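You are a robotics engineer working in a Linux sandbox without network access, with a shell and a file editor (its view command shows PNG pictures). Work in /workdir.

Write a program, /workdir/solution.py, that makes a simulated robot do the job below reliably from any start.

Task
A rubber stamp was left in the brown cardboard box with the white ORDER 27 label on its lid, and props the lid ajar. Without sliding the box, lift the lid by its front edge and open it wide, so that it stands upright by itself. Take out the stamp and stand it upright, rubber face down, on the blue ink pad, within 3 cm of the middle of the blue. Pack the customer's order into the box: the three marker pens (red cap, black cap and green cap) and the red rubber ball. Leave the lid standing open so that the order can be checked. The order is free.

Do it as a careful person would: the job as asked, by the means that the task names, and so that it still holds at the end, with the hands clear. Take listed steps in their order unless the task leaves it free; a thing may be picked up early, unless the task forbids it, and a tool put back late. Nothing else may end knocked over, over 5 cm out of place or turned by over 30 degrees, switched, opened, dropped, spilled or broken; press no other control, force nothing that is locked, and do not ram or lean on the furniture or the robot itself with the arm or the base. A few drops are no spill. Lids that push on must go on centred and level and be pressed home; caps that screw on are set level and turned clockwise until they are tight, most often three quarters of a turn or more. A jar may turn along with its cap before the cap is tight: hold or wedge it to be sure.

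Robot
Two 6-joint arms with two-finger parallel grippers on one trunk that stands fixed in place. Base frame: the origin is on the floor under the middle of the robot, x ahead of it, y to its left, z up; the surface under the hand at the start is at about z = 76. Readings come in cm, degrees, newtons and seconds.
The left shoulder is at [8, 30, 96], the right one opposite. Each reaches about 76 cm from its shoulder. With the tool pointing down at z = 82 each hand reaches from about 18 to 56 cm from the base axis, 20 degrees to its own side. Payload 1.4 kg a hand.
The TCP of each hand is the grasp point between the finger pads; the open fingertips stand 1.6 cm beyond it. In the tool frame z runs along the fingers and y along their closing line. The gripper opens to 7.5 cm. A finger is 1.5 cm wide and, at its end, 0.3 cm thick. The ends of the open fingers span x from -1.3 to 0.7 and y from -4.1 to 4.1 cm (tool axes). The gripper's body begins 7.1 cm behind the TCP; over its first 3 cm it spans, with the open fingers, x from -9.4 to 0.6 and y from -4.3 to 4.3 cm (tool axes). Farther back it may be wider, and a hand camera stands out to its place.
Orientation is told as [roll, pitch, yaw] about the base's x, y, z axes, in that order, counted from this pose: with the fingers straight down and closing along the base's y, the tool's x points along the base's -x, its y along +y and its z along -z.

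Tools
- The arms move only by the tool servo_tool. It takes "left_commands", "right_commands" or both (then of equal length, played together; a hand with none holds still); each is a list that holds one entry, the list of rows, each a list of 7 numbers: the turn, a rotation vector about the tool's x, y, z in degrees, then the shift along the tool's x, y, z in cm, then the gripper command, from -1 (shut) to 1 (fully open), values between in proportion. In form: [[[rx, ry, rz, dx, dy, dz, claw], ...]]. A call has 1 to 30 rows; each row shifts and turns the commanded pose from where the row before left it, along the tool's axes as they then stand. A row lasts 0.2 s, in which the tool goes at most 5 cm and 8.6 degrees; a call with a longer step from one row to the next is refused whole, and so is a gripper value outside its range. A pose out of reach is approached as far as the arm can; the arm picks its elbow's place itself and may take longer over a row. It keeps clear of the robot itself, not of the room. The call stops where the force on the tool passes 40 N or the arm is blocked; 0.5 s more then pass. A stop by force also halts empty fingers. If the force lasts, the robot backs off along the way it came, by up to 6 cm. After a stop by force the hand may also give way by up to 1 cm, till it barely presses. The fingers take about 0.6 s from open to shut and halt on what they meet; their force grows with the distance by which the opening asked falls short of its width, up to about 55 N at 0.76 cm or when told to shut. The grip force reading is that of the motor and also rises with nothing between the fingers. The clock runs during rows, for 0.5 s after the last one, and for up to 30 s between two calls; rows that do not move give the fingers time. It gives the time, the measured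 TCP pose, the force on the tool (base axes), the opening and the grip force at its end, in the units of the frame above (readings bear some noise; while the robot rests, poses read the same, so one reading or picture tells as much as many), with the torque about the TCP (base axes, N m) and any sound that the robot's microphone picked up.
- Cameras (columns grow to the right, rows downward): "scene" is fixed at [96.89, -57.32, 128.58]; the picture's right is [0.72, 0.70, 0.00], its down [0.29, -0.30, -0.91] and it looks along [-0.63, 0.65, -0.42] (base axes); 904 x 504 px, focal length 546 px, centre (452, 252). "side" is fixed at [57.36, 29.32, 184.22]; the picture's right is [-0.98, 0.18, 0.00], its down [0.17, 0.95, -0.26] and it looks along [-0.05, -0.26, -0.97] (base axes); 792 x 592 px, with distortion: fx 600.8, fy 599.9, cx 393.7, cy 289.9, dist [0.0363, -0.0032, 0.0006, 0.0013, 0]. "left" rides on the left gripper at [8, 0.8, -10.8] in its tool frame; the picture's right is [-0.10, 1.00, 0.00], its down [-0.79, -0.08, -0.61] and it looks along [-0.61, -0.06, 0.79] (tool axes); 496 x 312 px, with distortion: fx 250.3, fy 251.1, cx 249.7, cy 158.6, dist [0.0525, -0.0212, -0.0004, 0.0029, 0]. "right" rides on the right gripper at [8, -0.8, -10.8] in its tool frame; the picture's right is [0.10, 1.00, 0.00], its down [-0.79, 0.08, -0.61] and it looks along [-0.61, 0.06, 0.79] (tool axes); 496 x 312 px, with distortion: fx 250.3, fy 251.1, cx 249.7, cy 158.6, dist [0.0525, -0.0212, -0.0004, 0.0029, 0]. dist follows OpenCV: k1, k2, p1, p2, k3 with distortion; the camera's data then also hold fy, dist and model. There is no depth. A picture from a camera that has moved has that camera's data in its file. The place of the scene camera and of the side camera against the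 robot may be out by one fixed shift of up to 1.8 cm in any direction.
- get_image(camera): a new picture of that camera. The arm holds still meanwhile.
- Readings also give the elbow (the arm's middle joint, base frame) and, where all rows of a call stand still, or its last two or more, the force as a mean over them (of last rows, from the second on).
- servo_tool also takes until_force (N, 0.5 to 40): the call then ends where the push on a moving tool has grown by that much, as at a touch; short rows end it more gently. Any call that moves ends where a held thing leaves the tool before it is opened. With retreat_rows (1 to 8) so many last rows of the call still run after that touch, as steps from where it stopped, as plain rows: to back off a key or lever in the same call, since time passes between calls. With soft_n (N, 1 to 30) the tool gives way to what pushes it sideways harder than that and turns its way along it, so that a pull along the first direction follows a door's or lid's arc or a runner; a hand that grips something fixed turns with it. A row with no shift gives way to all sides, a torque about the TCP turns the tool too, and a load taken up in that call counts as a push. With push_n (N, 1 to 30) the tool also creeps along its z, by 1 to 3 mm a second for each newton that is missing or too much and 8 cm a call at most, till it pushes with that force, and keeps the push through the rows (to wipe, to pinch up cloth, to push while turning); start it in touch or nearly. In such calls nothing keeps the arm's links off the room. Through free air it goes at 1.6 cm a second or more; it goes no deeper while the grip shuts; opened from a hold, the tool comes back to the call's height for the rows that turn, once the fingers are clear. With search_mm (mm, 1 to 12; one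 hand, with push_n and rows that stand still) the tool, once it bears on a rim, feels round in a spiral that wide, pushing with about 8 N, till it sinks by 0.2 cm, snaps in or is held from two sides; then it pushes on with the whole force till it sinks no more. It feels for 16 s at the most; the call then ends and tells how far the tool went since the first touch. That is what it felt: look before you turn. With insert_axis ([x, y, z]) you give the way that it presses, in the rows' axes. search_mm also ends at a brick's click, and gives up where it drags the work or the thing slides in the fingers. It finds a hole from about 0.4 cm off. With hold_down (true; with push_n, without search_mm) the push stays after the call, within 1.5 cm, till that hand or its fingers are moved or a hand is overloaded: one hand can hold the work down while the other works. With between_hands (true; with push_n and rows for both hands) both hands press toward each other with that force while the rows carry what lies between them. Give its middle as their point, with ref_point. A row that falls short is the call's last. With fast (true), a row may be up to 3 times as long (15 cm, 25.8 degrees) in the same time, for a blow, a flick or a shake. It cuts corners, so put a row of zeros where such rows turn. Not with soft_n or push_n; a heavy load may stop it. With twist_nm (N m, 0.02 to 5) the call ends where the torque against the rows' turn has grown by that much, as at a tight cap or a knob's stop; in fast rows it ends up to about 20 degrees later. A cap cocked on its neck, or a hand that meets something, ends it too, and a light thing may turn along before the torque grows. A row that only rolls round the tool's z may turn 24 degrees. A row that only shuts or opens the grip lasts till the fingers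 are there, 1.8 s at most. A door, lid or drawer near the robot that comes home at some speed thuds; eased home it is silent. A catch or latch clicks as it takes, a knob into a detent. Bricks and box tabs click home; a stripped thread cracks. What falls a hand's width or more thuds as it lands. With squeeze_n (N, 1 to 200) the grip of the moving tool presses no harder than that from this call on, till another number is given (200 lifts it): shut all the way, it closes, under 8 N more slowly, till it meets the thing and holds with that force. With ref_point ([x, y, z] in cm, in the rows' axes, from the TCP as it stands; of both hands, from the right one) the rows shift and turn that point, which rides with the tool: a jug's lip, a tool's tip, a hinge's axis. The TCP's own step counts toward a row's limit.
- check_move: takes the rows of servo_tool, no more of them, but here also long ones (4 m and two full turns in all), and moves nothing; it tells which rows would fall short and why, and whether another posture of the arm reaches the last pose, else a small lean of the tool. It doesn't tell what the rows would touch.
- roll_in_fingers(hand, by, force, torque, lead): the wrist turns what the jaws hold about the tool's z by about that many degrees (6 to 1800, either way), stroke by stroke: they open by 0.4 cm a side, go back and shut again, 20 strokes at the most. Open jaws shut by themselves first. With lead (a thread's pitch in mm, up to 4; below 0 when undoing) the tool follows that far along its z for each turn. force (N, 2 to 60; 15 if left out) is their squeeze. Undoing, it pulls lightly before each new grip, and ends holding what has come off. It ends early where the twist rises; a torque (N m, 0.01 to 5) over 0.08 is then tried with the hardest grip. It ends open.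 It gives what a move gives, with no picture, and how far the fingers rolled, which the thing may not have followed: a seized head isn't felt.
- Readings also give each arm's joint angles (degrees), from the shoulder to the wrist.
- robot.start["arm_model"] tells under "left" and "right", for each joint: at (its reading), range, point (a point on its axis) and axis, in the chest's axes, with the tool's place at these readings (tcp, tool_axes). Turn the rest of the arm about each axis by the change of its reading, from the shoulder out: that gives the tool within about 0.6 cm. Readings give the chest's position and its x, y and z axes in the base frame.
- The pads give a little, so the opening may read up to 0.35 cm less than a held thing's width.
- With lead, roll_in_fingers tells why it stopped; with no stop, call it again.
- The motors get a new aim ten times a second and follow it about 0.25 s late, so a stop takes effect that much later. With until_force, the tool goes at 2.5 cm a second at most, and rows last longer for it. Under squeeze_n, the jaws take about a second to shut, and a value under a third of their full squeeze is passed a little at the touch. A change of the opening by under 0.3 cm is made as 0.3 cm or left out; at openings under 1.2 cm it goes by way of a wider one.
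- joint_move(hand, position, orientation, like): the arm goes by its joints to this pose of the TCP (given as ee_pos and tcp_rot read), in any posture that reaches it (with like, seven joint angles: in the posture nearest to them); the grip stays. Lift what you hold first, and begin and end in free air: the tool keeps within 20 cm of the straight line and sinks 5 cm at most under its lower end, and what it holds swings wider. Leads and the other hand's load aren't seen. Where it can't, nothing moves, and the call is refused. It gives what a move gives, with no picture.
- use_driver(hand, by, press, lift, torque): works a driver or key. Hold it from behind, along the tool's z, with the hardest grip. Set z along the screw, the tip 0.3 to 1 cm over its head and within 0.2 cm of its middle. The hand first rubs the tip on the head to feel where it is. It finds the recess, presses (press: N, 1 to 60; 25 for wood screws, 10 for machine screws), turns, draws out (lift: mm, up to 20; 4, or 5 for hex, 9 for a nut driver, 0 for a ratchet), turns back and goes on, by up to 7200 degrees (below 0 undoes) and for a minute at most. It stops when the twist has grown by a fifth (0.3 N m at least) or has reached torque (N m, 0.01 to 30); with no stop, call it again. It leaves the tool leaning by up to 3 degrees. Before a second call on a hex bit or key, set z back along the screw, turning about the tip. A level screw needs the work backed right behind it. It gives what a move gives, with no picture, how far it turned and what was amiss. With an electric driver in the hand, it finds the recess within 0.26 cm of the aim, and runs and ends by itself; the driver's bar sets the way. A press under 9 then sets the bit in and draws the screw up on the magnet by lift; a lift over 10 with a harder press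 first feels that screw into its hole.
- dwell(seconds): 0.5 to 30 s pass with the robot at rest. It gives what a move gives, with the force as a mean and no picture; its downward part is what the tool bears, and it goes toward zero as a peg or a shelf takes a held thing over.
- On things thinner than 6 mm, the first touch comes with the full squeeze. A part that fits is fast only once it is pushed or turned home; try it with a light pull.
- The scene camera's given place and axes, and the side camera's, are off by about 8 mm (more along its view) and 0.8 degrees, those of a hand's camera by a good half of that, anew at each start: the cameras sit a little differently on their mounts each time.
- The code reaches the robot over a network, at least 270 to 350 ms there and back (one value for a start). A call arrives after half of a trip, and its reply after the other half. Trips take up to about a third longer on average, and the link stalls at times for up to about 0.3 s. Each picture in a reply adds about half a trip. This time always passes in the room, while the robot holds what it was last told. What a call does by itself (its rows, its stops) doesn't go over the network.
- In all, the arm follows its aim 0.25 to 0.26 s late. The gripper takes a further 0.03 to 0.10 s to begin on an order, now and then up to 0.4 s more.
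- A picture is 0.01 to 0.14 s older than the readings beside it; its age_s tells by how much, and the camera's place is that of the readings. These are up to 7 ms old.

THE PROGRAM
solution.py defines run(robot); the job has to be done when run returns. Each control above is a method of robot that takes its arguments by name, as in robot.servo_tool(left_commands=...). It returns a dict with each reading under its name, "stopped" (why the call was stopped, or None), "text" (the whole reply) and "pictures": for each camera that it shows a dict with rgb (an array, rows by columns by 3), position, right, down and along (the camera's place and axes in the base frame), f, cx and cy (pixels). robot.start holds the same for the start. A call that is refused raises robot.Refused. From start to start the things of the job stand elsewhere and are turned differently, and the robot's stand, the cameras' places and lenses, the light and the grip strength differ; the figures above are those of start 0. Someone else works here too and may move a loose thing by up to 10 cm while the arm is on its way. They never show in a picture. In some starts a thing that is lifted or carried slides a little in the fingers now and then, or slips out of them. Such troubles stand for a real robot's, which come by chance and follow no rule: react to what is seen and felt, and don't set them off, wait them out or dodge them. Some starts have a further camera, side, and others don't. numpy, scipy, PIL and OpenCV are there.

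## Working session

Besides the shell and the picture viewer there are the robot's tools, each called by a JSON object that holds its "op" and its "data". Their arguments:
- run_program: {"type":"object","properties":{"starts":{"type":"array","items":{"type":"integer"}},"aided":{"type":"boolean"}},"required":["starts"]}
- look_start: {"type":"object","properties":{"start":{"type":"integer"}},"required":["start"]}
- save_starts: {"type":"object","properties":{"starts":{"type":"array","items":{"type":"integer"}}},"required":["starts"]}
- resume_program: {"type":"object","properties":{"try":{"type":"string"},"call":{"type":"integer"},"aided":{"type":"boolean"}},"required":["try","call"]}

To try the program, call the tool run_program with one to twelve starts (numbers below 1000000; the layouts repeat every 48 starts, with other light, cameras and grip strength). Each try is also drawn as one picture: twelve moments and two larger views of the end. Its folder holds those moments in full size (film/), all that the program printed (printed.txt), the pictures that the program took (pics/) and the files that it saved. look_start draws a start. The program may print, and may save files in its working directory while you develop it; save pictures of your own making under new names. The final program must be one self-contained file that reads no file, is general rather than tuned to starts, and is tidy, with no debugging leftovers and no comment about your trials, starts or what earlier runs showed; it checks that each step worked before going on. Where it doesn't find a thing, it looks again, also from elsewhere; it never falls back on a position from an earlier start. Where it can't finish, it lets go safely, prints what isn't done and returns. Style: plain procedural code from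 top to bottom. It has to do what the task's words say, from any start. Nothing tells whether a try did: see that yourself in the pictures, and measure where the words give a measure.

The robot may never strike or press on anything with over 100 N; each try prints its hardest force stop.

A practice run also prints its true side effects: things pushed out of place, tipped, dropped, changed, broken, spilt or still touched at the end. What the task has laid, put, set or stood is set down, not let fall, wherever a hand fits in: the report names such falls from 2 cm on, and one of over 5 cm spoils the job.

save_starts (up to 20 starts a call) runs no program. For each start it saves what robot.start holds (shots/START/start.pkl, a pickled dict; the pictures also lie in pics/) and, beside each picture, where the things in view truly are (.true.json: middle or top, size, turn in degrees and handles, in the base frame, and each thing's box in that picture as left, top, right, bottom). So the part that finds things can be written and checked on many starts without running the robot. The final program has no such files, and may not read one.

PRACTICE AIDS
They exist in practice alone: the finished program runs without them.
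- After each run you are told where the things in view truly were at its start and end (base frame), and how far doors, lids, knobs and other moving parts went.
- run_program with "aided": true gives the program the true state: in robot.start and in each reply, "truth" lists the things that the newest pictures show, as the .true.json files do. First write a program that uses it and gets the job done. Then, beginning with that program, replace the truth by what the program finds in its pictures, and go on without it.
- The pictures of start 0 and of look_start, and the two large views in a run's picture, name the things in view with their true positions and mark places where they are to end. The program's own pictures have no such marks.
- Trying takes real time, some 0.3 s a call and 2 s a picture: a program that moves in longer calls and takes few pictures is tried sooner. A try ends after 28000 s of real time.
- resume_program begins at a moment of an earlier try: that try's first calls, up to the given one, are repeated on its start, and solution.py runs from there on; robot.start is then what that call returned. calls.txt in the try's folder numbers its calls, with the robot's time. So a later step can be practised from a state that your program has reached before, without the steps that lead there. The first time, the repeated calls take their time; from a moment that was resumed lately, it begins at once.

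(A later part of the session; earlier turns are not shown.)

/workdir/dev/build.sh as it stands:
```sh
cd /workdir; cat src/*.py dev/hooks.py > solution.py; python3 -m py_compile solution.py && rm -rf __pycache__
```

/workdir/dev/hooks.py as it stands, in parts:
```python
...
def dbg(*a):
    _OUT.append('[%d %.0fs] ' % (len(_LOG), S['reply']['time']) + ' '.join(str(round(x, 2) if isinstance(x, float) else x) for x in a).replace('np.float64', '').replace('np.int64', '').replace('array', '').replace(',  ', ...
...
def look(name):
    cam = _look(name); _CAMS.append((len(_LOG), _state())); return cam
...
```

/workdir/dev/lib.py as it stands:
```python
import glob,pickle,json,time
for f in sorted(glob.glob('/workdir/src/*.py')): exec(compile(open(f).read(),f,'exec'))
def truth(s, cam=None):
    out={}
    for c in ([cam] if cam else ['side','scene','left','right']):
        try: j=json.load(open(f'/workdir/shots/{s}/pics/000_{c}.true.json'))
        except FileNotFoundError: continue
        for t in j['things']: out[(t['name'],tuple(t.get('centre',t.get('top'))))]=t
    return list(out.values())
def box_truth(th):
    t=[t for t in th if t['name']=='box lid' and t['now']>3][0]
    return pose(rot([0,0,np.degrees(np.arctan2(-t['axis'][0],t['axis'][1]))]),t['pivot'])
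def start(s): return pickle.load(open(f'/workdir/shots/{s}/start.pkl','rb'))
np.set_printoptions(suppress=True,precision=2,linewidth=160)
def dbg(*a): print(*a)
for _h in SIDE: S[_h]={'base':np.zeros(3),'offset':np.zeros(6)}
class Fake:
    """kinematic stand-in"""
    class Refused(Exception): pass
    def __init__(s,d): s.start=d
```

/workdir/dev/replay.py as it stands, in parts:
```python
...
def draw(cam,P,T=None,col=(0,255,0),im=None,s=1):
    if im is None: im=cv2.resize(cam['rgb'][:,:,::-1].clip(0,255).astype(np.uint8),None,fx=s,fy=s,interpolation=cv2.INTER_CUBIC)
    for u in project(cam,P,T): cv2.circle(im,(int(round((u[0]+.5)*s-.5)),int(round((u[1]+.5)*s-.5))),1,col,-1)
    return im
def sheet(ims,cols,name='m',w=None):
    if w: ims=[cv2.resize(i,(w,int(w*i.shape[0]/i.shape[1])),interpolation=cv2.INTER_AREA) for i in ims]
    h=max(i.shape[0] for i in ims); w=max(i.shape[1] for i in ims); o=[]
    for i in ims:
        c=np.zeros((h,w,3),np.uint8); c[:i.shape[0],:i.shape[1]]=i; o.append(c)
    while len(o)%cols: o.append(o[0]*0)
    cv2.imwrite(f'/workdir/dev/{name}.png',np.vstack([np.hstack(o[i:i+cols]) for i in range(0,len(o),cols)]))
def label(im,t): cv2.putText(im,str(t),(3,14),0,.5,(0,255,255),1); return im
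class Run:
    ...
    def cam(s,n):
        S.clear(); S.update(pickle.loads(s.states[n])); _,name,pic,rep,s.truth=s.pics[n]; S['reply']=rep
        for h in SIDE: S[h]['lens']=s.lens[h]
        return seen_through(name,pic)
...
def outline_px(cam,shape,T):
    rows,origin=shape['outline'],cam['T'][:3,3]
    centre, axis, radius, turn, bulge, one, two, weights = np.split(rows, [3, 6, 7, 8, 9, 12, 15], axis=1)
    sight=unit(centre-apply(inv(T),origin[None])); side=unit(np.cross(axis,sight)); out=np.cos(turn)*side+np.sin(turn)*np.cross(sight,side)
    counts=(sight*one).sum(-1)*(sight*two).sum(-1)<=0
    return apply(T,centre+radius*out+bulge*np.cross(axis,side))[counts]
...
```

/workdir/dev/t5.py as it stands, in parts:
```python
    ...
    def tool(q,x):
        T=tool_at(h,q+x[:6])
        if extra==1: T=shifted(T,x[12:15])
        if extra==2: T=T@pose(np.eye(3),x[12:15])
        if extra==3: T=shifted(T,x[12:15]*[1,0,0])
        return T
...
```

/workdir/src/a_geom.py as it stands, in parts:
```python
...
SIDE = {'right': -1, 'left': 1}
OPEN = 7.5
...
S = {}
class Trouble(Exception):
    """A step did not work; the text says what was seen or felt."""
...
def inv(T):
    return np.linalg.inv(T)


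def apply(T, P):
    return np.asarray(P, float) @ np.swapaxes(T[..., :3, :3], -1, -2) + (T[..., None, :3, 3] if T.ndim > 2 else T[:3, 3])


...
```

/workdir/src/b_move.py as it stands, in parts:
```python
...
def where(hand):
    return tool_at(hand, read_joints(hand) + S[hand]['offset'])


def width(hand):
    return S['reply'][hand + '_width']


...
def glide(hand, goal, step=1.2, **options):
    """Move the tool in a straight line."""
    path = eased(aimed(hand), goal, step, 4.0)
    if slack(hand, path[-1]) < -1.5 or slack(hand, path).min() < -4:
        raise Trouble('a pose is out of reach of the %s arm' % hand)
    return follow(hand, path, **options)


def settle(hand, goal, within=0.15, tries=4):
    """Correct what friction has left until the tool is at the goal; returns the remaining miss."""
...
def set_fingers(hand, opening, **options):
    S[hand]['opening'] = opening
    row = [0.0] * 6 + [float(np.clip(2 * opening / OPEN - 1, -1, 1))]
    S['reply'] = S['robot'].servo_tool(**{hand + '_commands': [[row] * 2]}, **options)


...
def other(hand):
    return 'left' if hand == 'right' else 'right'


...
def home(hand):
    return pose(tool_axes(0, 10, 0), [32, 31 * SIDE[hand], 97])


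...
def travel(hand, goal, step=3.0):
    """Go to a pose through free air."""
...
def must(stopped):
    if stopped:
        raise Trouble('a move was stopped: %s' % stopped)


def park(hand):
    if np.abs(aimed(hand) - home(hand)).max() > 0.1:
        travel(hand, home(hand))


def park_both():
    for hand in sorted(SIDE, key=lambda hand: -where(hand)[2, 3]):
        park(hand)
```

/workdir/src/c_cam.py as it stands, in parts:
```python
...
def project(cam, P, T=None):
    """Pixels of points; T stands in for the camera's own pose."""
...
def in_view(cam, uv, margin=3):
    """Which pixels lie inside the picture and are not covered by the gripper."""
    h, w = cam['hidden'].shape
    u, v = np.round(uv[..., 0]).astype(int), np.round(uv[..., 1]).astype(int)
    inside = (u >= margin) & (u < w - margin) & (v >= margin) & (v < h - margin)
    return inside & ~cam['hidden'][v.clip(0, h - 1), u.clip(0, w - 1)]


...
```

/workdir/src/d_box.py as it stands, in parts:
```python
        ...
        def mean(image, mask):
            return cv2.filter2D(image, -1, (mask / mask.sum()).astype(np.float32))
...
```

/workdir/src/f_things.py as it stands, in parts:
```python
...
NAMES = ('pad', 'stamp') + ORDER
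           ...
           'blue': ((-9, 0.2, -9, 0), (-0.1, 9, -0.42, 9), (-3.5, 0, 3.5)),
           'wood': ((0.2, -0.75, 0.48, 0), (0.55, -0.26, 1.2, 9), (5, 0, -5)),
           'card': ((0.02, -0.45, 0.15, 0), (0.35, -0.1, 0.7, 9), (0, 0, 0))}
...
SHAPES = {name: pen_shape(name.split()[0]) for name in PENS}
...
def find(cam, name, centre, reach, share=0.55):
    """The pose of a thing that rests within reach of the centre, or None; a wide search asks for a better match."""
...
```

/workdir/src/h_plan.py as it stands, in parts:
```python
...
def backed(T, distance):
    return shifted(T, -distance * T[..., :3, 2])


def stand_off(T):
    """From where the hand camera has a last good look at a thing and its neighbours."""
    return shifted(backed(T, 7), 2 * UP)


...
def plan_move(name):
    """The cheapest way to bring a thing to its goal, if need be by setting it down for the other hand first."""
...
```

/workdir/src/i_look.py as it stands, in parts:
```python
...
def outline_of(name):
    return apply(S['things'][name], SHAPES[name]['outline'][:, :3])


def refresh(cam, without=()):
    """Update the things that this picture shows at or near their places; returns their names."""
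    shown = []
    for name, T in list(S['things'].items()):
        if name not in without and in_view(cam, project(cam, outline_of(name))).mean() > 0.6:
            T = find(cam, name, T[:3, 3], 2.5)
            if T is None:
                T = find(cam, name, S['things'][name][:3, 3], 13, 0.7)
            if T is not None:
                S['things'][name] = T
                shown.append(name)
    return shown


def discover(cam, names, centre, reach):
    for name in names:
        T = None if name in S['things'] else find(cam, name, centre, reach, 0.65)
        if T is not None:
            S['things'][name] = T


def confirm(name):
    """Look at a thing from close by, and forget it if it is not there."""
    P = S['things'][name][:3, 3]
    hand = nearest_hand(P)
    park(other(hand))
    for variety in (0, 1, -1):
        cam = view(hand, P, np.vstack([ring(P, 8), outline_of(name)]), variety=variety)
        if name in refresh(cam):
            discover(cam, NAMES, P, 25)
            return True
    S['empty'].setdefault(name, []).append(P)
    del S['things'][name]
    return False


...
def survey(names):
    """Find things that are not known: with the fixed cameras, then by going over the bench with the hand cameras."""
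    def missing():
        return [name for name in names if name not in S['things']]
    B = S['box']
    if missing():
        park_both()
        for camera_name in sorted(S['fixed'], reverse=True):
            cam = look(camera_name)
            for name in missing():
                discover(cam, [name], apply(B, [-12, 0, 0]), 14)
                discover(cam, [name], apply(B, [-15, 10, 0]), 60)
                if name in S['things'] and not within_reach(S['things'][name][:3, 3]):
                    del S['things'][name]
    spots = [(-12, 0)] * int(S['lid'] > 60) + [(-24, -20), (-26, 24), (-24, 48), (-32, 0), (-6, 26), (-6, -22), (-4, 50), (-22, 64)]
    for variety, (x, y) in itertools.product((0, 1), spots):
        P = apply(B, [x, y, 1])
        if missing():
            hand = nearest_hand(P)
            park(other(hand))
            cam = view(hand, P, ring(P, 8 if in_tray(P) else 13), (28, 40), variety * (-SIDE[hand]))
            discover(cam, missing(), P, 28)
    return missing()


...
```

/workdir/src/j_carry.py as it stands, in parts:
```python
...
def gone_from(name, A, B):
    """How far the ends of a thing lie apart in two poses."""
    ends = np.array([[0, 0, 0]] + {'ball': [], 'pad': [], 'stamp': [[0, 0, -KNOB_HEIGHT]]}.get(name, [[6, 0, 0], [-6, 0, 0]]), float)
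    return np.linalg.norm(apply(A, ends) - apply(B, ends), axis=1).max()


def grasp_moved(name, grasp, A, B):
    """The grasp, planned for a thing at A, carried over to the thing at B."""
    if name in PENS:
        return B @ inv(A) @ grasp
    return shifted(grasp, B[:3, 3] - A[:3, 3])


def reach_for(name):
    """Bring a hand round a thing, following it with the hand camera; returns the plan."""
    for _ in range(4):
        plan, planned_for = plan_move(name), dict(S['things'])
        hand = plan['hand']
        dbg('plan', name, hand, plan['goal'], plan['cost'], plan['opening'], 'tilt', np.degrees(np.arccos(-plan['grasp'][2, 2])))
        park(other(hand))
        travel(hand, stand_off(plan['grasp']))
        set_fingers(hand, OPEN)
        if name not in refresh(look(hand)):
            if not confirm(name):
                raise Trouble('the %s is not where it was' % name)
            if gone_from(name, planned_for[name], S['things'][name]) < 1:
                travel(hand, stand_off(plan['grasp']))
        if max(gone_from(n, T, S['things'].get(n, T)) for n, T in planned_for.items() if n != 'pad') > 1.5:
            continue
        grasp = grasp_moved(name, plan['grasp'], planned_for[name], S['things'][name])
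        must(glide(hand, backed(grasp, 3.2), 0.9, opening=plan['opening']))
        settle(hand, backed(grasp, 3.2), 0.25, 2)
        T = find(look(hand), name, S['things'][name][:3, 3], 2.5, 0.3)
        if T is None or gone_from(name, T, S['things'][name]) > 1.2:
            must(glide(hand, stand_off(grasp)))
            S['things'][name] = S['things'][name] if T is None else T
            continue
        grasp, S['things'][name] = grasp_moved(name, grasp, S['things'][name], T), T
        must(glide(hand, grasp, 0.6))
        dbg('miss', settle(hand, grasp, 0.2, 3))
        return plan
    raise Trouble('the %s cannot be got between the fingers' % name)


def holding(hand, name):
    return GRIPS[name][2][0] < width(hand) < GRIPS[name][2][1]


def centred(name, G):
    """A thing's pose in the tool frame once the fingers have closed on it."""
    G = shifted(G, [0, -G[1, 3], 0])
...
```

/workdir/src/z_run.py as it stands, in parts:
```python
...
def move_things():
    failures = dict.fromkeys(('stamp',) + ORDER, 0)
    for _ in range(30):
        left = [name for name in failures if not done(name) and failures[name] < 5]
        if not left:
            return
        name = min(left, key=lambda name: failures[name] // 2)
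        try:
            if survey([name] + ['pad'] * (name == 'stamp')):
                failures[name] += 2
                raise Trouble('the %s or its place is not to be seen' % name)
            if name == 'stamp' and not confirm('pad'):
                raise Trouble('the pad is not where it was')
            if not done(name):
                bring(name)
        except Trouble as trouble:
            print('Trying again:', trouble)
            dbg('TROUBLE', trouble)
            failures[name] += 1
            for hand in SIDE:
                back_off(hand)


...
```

```bash
cd /workdir; python3 - <<'E'
s=open('src/f_things.py').read()
s=s.replace("'wood': ((0.2, -0.75, 0.48, 0), (0.55, -0.26, 1.2, 9), (5, 0, -5))","'wood': ((0.16, -0.8, 0.41, 0), (0.6, -0.21, 1.3, 9), (5, 0, -5))")
open('src/f_things.py','w').write(s)
s=open('src/i_look.py').read()
old=s[s.index("def refresh"):s.index("def discover")]
s=s.replace(old,'''def refresh(cam, wanted=None):
    """Update the things that this picture shows at or near their places; returns whether the wanted one is among them."""
    shown = []
    for name, last in list(S['things'].items()):
        if name == wanted or in_view(cam, project(cam, outline_of(name))).mean() > 0.7:
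            T = find(cam, name, last[:3, 3], 2.5, 0.4 if name == wanted else 0.7)
            if T is None:
                T = find(cam, name, last[:3, 3], 13, 0.7)
            if T is not None:
                S['things'][name] = T
                shown.append(name)
    return wanted in shown


''')
s=s.replace("        if name in refresh(cam):\n            discover(cam, NAMES, P, 25)\n","        if refresh(cam, name):\n")
open('src/i_look.py','w').write(s)
s=open('src/j_carry.py').read()
old=s[s.index("def reach_for"):s.index("def holding")]
s=s.replace(old,'''def reach_for(name):
    """Bring a hand round a thing, following it with the hand camera; returns the plan."""
    def anything_moved():
        return max(gone_from(n, T, S['things'][n]) for n, T in planned_for.items() if n != 'pad' or name == 'stamp') > 1.5
    doubted = False
    for _ in range(5):
        plan, planned_for = plan_move(name), dict(S['things'])
        hand = plan['hand']
        dbg('plan', name, hand, plan['goal'], plan['cost'], plan['opening'], 'tilt', np.degrees(np.arccos(-plan['grasp'][2, 2])))
        park(other(hand))
        if width(hand) < OPEN - 0.3:
            set_fingers(hand, OPEN)
        travel(hand, stand_off(plan['grasp']))
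        if not refresh(look(hand), name) and not doubted:
            if not confirm(name):
                raise Trouble('the %s is not where it was' % name)
            doubted = not anything_moved()
            park_both()
            continue
        if anything_moved():
            continue
        near = backed(grasp_moved(name, plan['grasp'], planned_for[name], S['things'][name]), 3.2)
        must(glide(hand, near, 0.9, opening=plan['opening']))
        settle(hand, near, 0.25, 2)
        refresh(look(hand), name)
        if anything_moved():
            must(glide(hand, stand_off(plan['grasp'])))
            continue
        grasp = grasp_moved(name, plan['grasp'], planned_for[name], S['things'][name])
        must(glide(hand, grasp, 0.6))
        miss = settle(hand, grasp, 0.2, 3)
        dbg('miss', miss)
        return plan
    raise Trouble('the %s cannot be got between the fingers' % name)


''')
s=s.replace('''    park_both()
    plan = reach_for(name)''','''    park_both()
    plan = reach_for(name)''')
open('src/j_carry.py','w').write(s)
s=open('src/z_run.py').read()
s=s.replace('''            if name == 'stamp' and not confirm('pad'):
                raise Trouble('the pad is not where it was')
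''','''            for thing in ['pad'] * (name == 'stamp') + [name]:
                if not confirm(thing):
                    raise Trouble('the %s is not where it was' % thing)
''')
open('src/z_run.py','w').write(s)
s=open('src/b_move.py').read()
s=s.replace("[32, 31 * SIDE[hand], 97]","[30, 32 * SIDE[hand], 97]")
open('src/b_move.py','w').write(s)
E
sh dev/build.sh
```

```text
(no output)
```

{"op": "run_program", "data": {"starts": [2], "aided": true}}

```text
start 2: the program ran to its end; ended at 536 s after 208 calls; force stops 0; side effects: none; picture: runs/012_start2/film.png
truly, at the start (base frame, cm): box lid middle [55.3, -10.0, 82.3], turned to 7.7 degrees (shut 0.0, open 98.0); ink pad top [48.2, 36.3, 77.4], turned 176.0 degrees; marker pen middle [37.0, 12.0, 76.9], turned 0.0 degrees; marker pen middle [47.0, 14.0, 76.9], turned -115.0 degrees; marker pen middle [41.0, -30.0, 76.9], turned 0.0 degrees; rubber ball middle [30.4, 36.1, 78.2], turned 145.0 degrees; ink pad middle [47.9, 32.7, 76.8], turned 176.0 degrees; lid right flap middle [57.8, 25.9, 76.1], turned to 0.0 degrees (shut 73.0, open 0.0); lid right flap middle [58.3, 25.4, 76.3], turned to 0.0 degrees (shut 73.0, open 0.0); lid right back tab middle [58.4, 40.2, 76.3], turned to 0.0 degrees (shut 88.0, open 0.0); order box middle [54.9, -10.0, 78.9], turned 0.0 degrees; lid right corner tab middle [57.7, 12.3, 76.1], turned to 0.0 degrees (shut 85.0, open 0.0); lid right corner tab middle [58.3, 11.8, 76.3], turned to 0.0 degrees (shut 85.0, open 0.0); tray right flap middle [59.0, 56.0, 76.3], turned to -0.0 degrees (shut 90.0, open 0.0); box lid middle [41.9, -64.4, 93.6], turned to -0.0 degrees (shut 0.0, open 98.0); tray right flap middle [58.8, 56.5, 76.1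], turned to 0.0 degrees (shut 90.0, open 0.0)
truly, at the end (base frame, cm): box lid middle [72.8, -10.0, 87.5], turned to 97.1 degrees (shut 0.0, open 98.0); rubber stamp middle [46.9, 35.9, 81.3], turned -1.0 degrees; ink pad top [48.2, 36.3, 77.4], turned 176.0 degrees; marker pen middle [51.0, -9.3, 77.1], turned 0.0 degrees; order box tray top [55.0, -10.0, 76.2], turned 0.0 degrees; marker pen middle [51.2, -12.8, 77.1], turned -177.0 degrees; marker pen middle [58.9, -6.0, 77.1], turned 1.0 degrees; rubber ball middle [52.1, -2.9, 78.4], turned 8.0 degrees; ink pad middle [47.9, 32.7, 76.8], turned 176.0 degrees; box lid middle [41.9, -64.4, 93.6], turned to -0.0 degrees (shut 0.0, open 98.0); lid right flap middle [57.8, 25.9, 76.1], turned to 0.0 degrees (shut 73.0, open 0.0); box lid middle [42.1, -65.3, 100.1], turned to -0.0 degrees (shut 0.0, open 98.0); lid right flap middle [58.3, 25.4, 76.3], turned to 0.0 degrees (shut 73.0, open 0.0); lid right back tab middle [58.1, 40.7, 76.1], turned to 0.0 degrees (shut 88.0, open 0.0); lid right back tab middle [58.4, 40.2, 76.3], turned to 0.0 degrees (shut 88.0, open 0.0); takeaway box middle [41.7, -65.3, 98.2], turned 176.0 degrees
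truly, parts that move: box lid turns from 0 (shut) to 98 (open) degrees: 7.7 at the start, 7.7 to 7.7 on the way, 7.7 at the end; lid right flap turns from 73 (shut) to 0 (open) degrees: 0 at the start, 0 to 0 on the way, 0 at the end; lid right flap turns from 73 (shut) to 0 (open) degrees: 0 at the start, 0 to 0 on the way, 0 at the end; lid right back tab turns from 88 (shut) to 0 (open) degrees: 0 at the start, 0 to 0 on the way, 0 at the end; lid right corner tab turns from 85 (shut) to 0 (open) degrees: 0 at the start, 0 to 0 on the way, 0 at the end; lid right corner tab turns from 85 (shut) to 0 (open) degrees: 0 at the start, 0 to 0 on the way, 0 at the end; tray right flap turns from 90 (shut) to 0 (open) degrees: -0 at the start, -0 to -0 on the way, -0 at the end; box lid turns from 0 (shut) to 98 (open) degrees: -0 at the start, -0 to -0 on the way, -0 at the end
```

```bash
cd /workdir; cut -c1-200 runs/012*/out.txt | tail -n +25 | grep -v ' find ' | head -150
```

```text
[46 110s] tip [-20.33   0.11   6.54]
[54 125s] lid 98.5
[63 153s] plan stamp left pad 4.11 6.0 tilt 45.4
[68 168s] miss 0.09
[69 170s] closed 2.99 37.0
[71 174s] grip stamp 2.99 -2.39 [-0.21 -0.    1.24] was [-0.09 -0.    0.27] [1.45 0.74 0.89 1.  ]
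[71 174s] place stamp pad 1.76 [172.64 -18.76  46.38   7.54] tilt 42.98
[76 184s] grip stamp 2.99 1.31 [-0.23  0.    1.12] was [-0.21  0.    1.24] [1.51 0.71 1.   1.  ]
[79 192s] down [ 0.06  0.02 -0.02]
[88 214s] plan ball left tray 7.89 7.0 tilt 7.95
[94 225s] miss 0.07
[95 228s] closed 4.11 18.7
[97 231s] grip ball 4.11 -0.0 [0.08 0.   0.41] was [-0.21 -0.    0.41] [1.43 0.58 1.   1.  ]
[97 231s] place ball tray 3.52 [-146.83  -16.6     6.63    2.34] tilt 25.99
[100 243s] tray side [0.78 0.05 0.16] [1.28 0.66 0.98 0.72]
[101 243s] grip ball 4.11 -0.0 [-0.33  0.    0.98] was [ 0.08 -0.    0.41] [1.43 0.58 1.   1.  ]
[101 243s] place ball tray 4.71 [-143.21  -14.48    6.59    2.34] tilt 27.01
[103 250s] tray side [1.81 0.15 0.17] [1.27 0.65 0.99 0.72]
[104 250s] grip ball 4.11 0.0 [-0.53  0.    1.27] was [-0.33  0.    0.98] [1.43 0.58 1.   1.  ]
[107 262s] down [-0.06 -0.08 -0.05]
[120 301s] plan red pen right tray 2.91 4.4 tilt 9.38
[130 322s] miss 0.09
[131 325s] closed 1.6 31.3
[133 327s] grip red pen 1.6 -0.98 [-0.41  0.    1.45] was [-0.11  0.    1.17] [1.32 0.46 0.93 1.  ]
[133 327s] place red pen tray 0.57 [  1.04 -13.44  -4.68   0.99] tilt 7.74
[135 334s] tray side [-1.37 -0.08  1.73] [1.35 0.69 0.93 0.86]
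[135 334s] place red pen tray 0.71 [ -1.22 -14.66  -4.73   0.99] tilt 7.79
[137 340s] tray side [ 2.09  0.   -0.76] [1.24 0.6  0.98 0.72]
[138 340s] grip red pen 1.56 -7.2 [ 0.21 -0.    1.82] was [-0.41 -0.    1.45] [1.33 0.54 1.   0.8 ]
[138 340s] place red pen tray 4.03 [ -1.08 -15.    -1.14   0.99] tilt 18.5
[140 348s] tray side [ 0.32  0.09 -1.14] [1.32 0.7  0.97 0.77]
[141 348s] grip red pen 1.56 1.46 [0.28 0.   1.81] was [ 0.21 -0.    1.82] [1.19 0.54 0.75 0.8 ]
[143 359s] down [ 0.    0.11 -0.01]
[153 384s] plan black pen right tray 7.06 4.4 tilt 25.62
[155 390s] plan black pen right tray 8.79 4.4 tilt 27.74
[157 395s] plan black pen right tray 9.38 4.4 tilt 27.74
[159 406s] plan black pen right tray 9.5 4.4 tilt 26.05
[167 428s] miss 0.13
[168 431s] closed 1.56 31.4
[170 434s] grip black pen 1.56 -6.26 [-1.87  0.    2.3 ] was [-1.4   0.    2.05] [1.17 0.46 0.9  0.6 ]
[170 434s] place black pen tray 2.95 [-175.57  -13.9    -5.04    0.99] tilt 18.74
[172 441s] tray side [ 2.02 -0.03  0.64] [1.28 0.59 0.92 0.85]
[173 441s] tray scene [ 4.61  7.63 11.42] [1.06 0.77 0.4  0.95]
[174 441s] grip black pen 1.56 22.92 [-3.57  0.    1.75] was [-1.87  0.    2.3 ] [1.02 0.11 0.13 0.99]
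[176 457s] down [ 0.12 -0.13 -0.09]
[185 478s] plan green pen right tray 6.63 4.4 tilt 32.83
[192 491s] miss 0.16
[193 493s] closed 1.56 31.5
[195 496s] grip green pen 1.56 -5.3 [ 1.26 -0.    0.78] was [1.35 0.   0.4 ] [1.18 0.57 0.88 0.5 ]
[195 496s] place green pen tray 3.18 [ 2.63 -7.63  2.25  0.99] tilt 33.07
[197 502s] tray side [ 8.37 10.97  1.88] [1.05 0.54 0.76 0.68]
[198 502s] tray scene [ 3.55 -5.48  1.85] [1.17 0.58 0.72 0.86]
[199 502s] grip green pen 1.56 -6.32 [1.12 0.   1.31] was [1.35 0.   0.4 ] [1.1  0.57 0.69 0.6 ]
[201 518s] down [-0.12 -0.06  0.06]
[208 536s] done []
cpu 105
```

View /workdir/runs/012_start2/film.png

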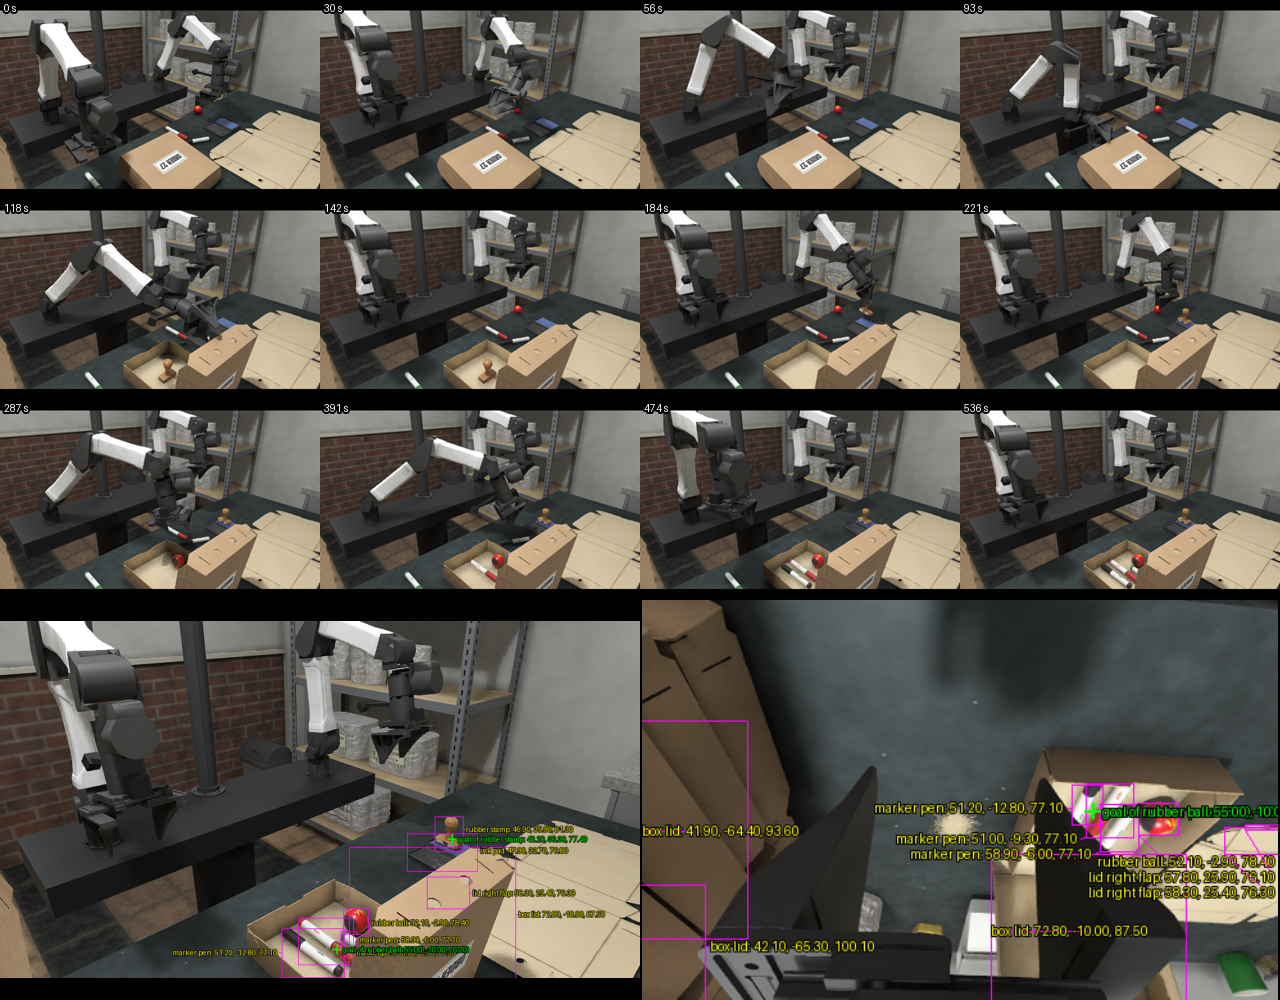

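```bash
cd /workdir; cut -c1-130 runs/012*/out.txt | grep ' find ' | sed 's/find //; s/[()]//g' | awk '!s[$1 $3]++' | sed -n '8,200p' | sed 's/  */ /g'
```

```text
[59 138s] red pen left [36.5 12. 76.9] 0 [1.63 0.89 1. 1. ]
[59 138s] pad left [47.7 36. 77.4] 174 [1.7 1. 1. 1. ]
[62 147s] black pen right [46.9 13.3 76.9] -115 [1.7 1. 1. 1. ]
[62 147s] stamp right [ 54. -10.5 82.4] -92 [1.68 1. 0.98 1. ]
[65 159s] stamp left [ 53.7 -10.7 82.4] 94 [1.5 0.84 0.88 1. ]
[67 163s] green pen left [ 36.3 -31.8 76.9] 157 [1.03 0.5 0.84 0.47]
[67 163s] stamp left [ 53.7 -10.9 82.4] 93 [1.64 1. 0.94 1. ]
[74 184s] pad side [47.8 35.3 77.4] -3 [0.94 0.43 1. 0.45]
[75 184s] pad scene [47.6 35.3 77.4] 177 [1.44 0.79 0.87 0.98]
[85 204s] ball left [30.2 35.6 78.2] -4 [1.4 0.62 1. 0.92]
[85 204s] red pen left [36.1 12.1 76.9] 1 [1.53 0.86 1. 0.78]
[85 204s] pad left [47.9 37.2 77.4] 151 [0.83 1. 0.37 0.67]
[85 204s] stamp left [46.6 35.5 83.6] 0 [1.7 1. 1. 1. ]
[87 209s] ball left [29.9 35.6 78.2] -5 [1.7 1. 1. 1. ]
[87 209s] black pen left [46.1 13.9 76.9] -120 [1.7 1. 1. 1. ]
[87 209s] pad left [47.5 37.4 77.4] 154 [0.87 0.57 0.48 0.64]
[90 217s] ball left [29.9 35.9 78.2] -4 [1.7 1. 1. 1. ]
[93 222s] ball left [29.9 35.7 78.2] -7 [1.7 1. 1. 1. ]
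[113 280s] black pen right [47.1 14. 76.9] -115 [1.7 1. 1. 1. ]
[113 280s] ball right [51.9 -2.9 78.4] -12 [1.38 1. 0.67 1. ]
[115 288s] ball right [52.2 -3.5 78.4] -7 [1.7 1. 1. 1. ]
[119 297s] red pen left [36.6 11.6 76.9] -2 [1.7 1. 1. 1. ]
[119 297s] black pen left [46.4 13.3 76.9] -120 [1.67 1. 0.97 1. ]
[119 297s] green pen left [ 40. -29.8 76.9] -2 [1.44 0.71 1. 0.78]
[119 297s] stamp left [46.5 35.1 83.6] 177 [1.7 1. 1. 1. ]
[122 307s] red pen right [37.1 12.1 76.9] 0 [1.68 1. 0.98 1. ]
[122 307s] black pen right [47.1 13.9 76.9] -118 [1.58 0.89 0.95 1. ]
[122 307s] pad right [48.1 33.9 77.4] -3 [0.81 1. 0.53 0.4 ]
[122 307s] stamp right [47.3 36.4 83.6] 176 [1.58 0.81 1. 1. ]
[126 315s] red pen right [37.5 12. 76.9] -1 [1.65 1. 0.95 1. ]
[126 315s] ball right [53.3 -4. 78.4] 0 [1.27 0.5 1. 0.84]
[149 370s] ball right [52. -3. 78.4] 2 [1.43 1. 0.73 1. ]
[149 370s] red pen right [50.8 -9.4 77.1] -1 [1.68 1. 0.98 1. ]
[152 379s] black pen left [46.7 13.3 76.9] -117 [1.67 1. 0.97 1. ]
[152 379s] ball left [52.1 -5.8 78.4] 1 [1.36 1. 0.66 1. ]
[152 379s] red pen left [50.5 -9.7 77.1] -2 [1.62 1. 0.92 1. ]
[155 390s] black pen right [47.2 14.3 76.9] -116 [1.68 1. 0.98 1. ]
[155 390s] stamp right [47.6 37.9 83.6] 110 [1.35 0.53 1. 0.86]
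[157 395s] black pen right [47.4 14.3 76.9] -116 [1.68 1. 0.98 1. ]
[157 395s] stamp right [47.4 37. 83.6] 171 [1.45 0.69 1. 0.86]
[159 406s] black pen right [47.4 14.2 76.9] -114 [1.67 0.96 0.99 1. ]
[159 406s] stamp right [47.9 37.8 83.6] 105 [1.44 0.71 0.93 0.93]
[161 417s] black pen right [47.2 14. 76.9] -115 [1.63 0.96 0.95 1. ]
[161 417s] stamp right [47.3 36.6 83.6] 173 [1.47 0.72 1. 0.86]
[165 424s] black pen right [47.4 14.5 76.9] -117 [1.67 1. 0.97 1. ]
[182 469s] green pen right [ 40.8 -30.4 76.9] -2 [1.44 0.71 1. 0.78]
[182 469s] ball right [52.1 -3.3 78.4] -7 [1.38 1. 0.67 1. ]
[182 469s] red pen right [51. -9.8 77.1] -1 [1.7 1. 1. 1. ]
[182 469s] black pen right [ 51.1 -13.5 77.1] -178 [1.69 1. 0.99 1. ]
[184 474s] green pen right [ 40.7 -30.4 76.9] -1 [1.7 1. 1. 1. ]
[187 481s] green pen right [ 40.4 -30.2 76.9] -2 [1.58 0.86 0.97 1. ]
[187 481s] ball right [51.4 -2.2 78.4] 2 [0.94 0.42 0.22 0.92]
[187 481s] red pen right [ 52.1 -14.4 77.1] 51 [0.99 0.43 0.67 0.45]
[191 487s] green pen right [ 40.3 -30.2 76.9] 0 [1.62 1. 0.92 1. ]
[191 487s] black pen right [ 58.3 -26.4 76.9] -168 [1.03 0.54 0.32 1. ]
[207 530s] ball right [52.1 -2.8 78.4] 1 [1.43 0.67 0.92 1. ]
[207 530s] red pen right [51.1 -9.8 77.1] 0 [1.66 0.96 0.98 1. ]
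[207 530s] black pen right [ 51.5 -13.4 77.1] -178 [1.66 1. 0.96 1. ]
[207 530s] green pen right [58.9 -6.5 77.1] 2 [1.67 1. 0.97 1. ]
```

```bash
cd /workdir; cat > dev/t13.py <<'E'
exec(open('/workdir/dev/replay.py').read())
import sys
R=Run(sys.argv[1]); ims=[]; prev=None
KEY={'stamp':'rubber stamp','ball':'rubber ball'}
for n in sorted(R.states):
    c=R.cam(n); h=c['hand']
    if h and S[h]['holds']:
        name=S[h]['holds']; tool=where(h); T=tool@inv(S[h]['grip'])
        tr=[t for t in (R.truth or []) if t['name']==KEY.get(name,'marker pen')]
        if tr:
            t=min(tr,key=lambda t:np.linalg.norm(t['centre']-T[:3,3])); mid=apply(T,[0,0,-2.3 if name=='stamp' else 0])
            print(n,name,'truth-est in tool',(t['centre']-mid)@tool[:3,:3],'world',t['centre']-mid,{k:v for k,v in t.items() if k not in('name','centre','box','size')})
        im=draw(c,outline_px(c,SHAPES[name],T)); ims.append(label(im,n))
sheet(ims[:12],3,w=430)
E
python3 dev/t13.py 012 | cut -c1-200
```

```text
71 stamp truth-est in tool [ 0.47  0.54 -0.39] world [ 0.24  0.78 -0.03] {'yaw': -90.0, 'tilt': 1, 'foot_top_z': [82.9, 90.8], 'handles': [[53.7, -9.8, 89.1]]}
76 stamp truth-est in tool [-0.22  0.18 -1.11] world [-0.61 -0.    0.97] {'yaw': -11.0, 'tilt': 2, 'foot_top_z': [82.6, 90.6], 'handles': [[47.2, 36.0, 88.8]]}
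97 ball truth-est in tool [-0.52 -0.13  0.05] world [ 0.43  0.33 -0.02] {'yaw': 144.0, 'tilt': 0, 'foot_top_z': [80.5, 85.0]}
101 ball truth-est in tool [ 0.26  0.27 -0.02] world [ 0.28  0.25 -0.06] {'yaw': 2.0, 'tilt': 19, 'foot_top_z': [83.7, 89.6]}
104 ball truth-est in tool [ 0.75  0.35 -0.47] world [0.19 0.89 0.27] {'yaw': 8.0, 'tilt': 19, 'foot_top_z': [83.0, 89.3]}
133 red pen truth-est in tool [ 0.46 -0.09 -0.07] world [-0.46 -0.08 -0.  ] {'yaw': 0.0, 'tilt': 1, 'foot_top_z': [80.4, 82.2]}
138 red pen truth-est in tool [ 0.67  0.2  -0.42] world [-0.7   0.24  0.32] {'yaw': -3.0, 'tilt': 2, 'foot_top_z': [83.7, 85.6]}
141 red pen truth-est in tool [ 0.19  0.34 -0.55] world [-0.19  0.16  0.63] {'yaw': 0.0, 'tilt': 19, 'foot_top_z': [83.3, 87.3]}
170 black pen truth-est in tool [ 0.66  0.13 -0.16] world [-0.4  -0.55 -0.15] {'yaw': -117.0, 'tilt': 1, 'foot_top_z': [80.0, 81.9]}
174 black pen truth-est in tool [ 0.85  0.6  -0.92] world [-1.12  0.54  0.61] {'yaw': -177.0, 'tilt': 9, 'foot_top_z': [83.3, 86.7]}
195 green pen truth-est in tool [-0.44  0.38  0.34] world [ 0.56  0.38 -0.04] {'yaw': 0.0, 'tilt': 15, 'foot_top_z': [80.2, 82.6]}
199 green pen truth-est in tool [-0.18  0.48  0.18] world [ 0.25  0.48 -0.08] {'yaw': 1.0, 'tilt': 20, 'foot_top_z': [83.6, 86.1]}
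```

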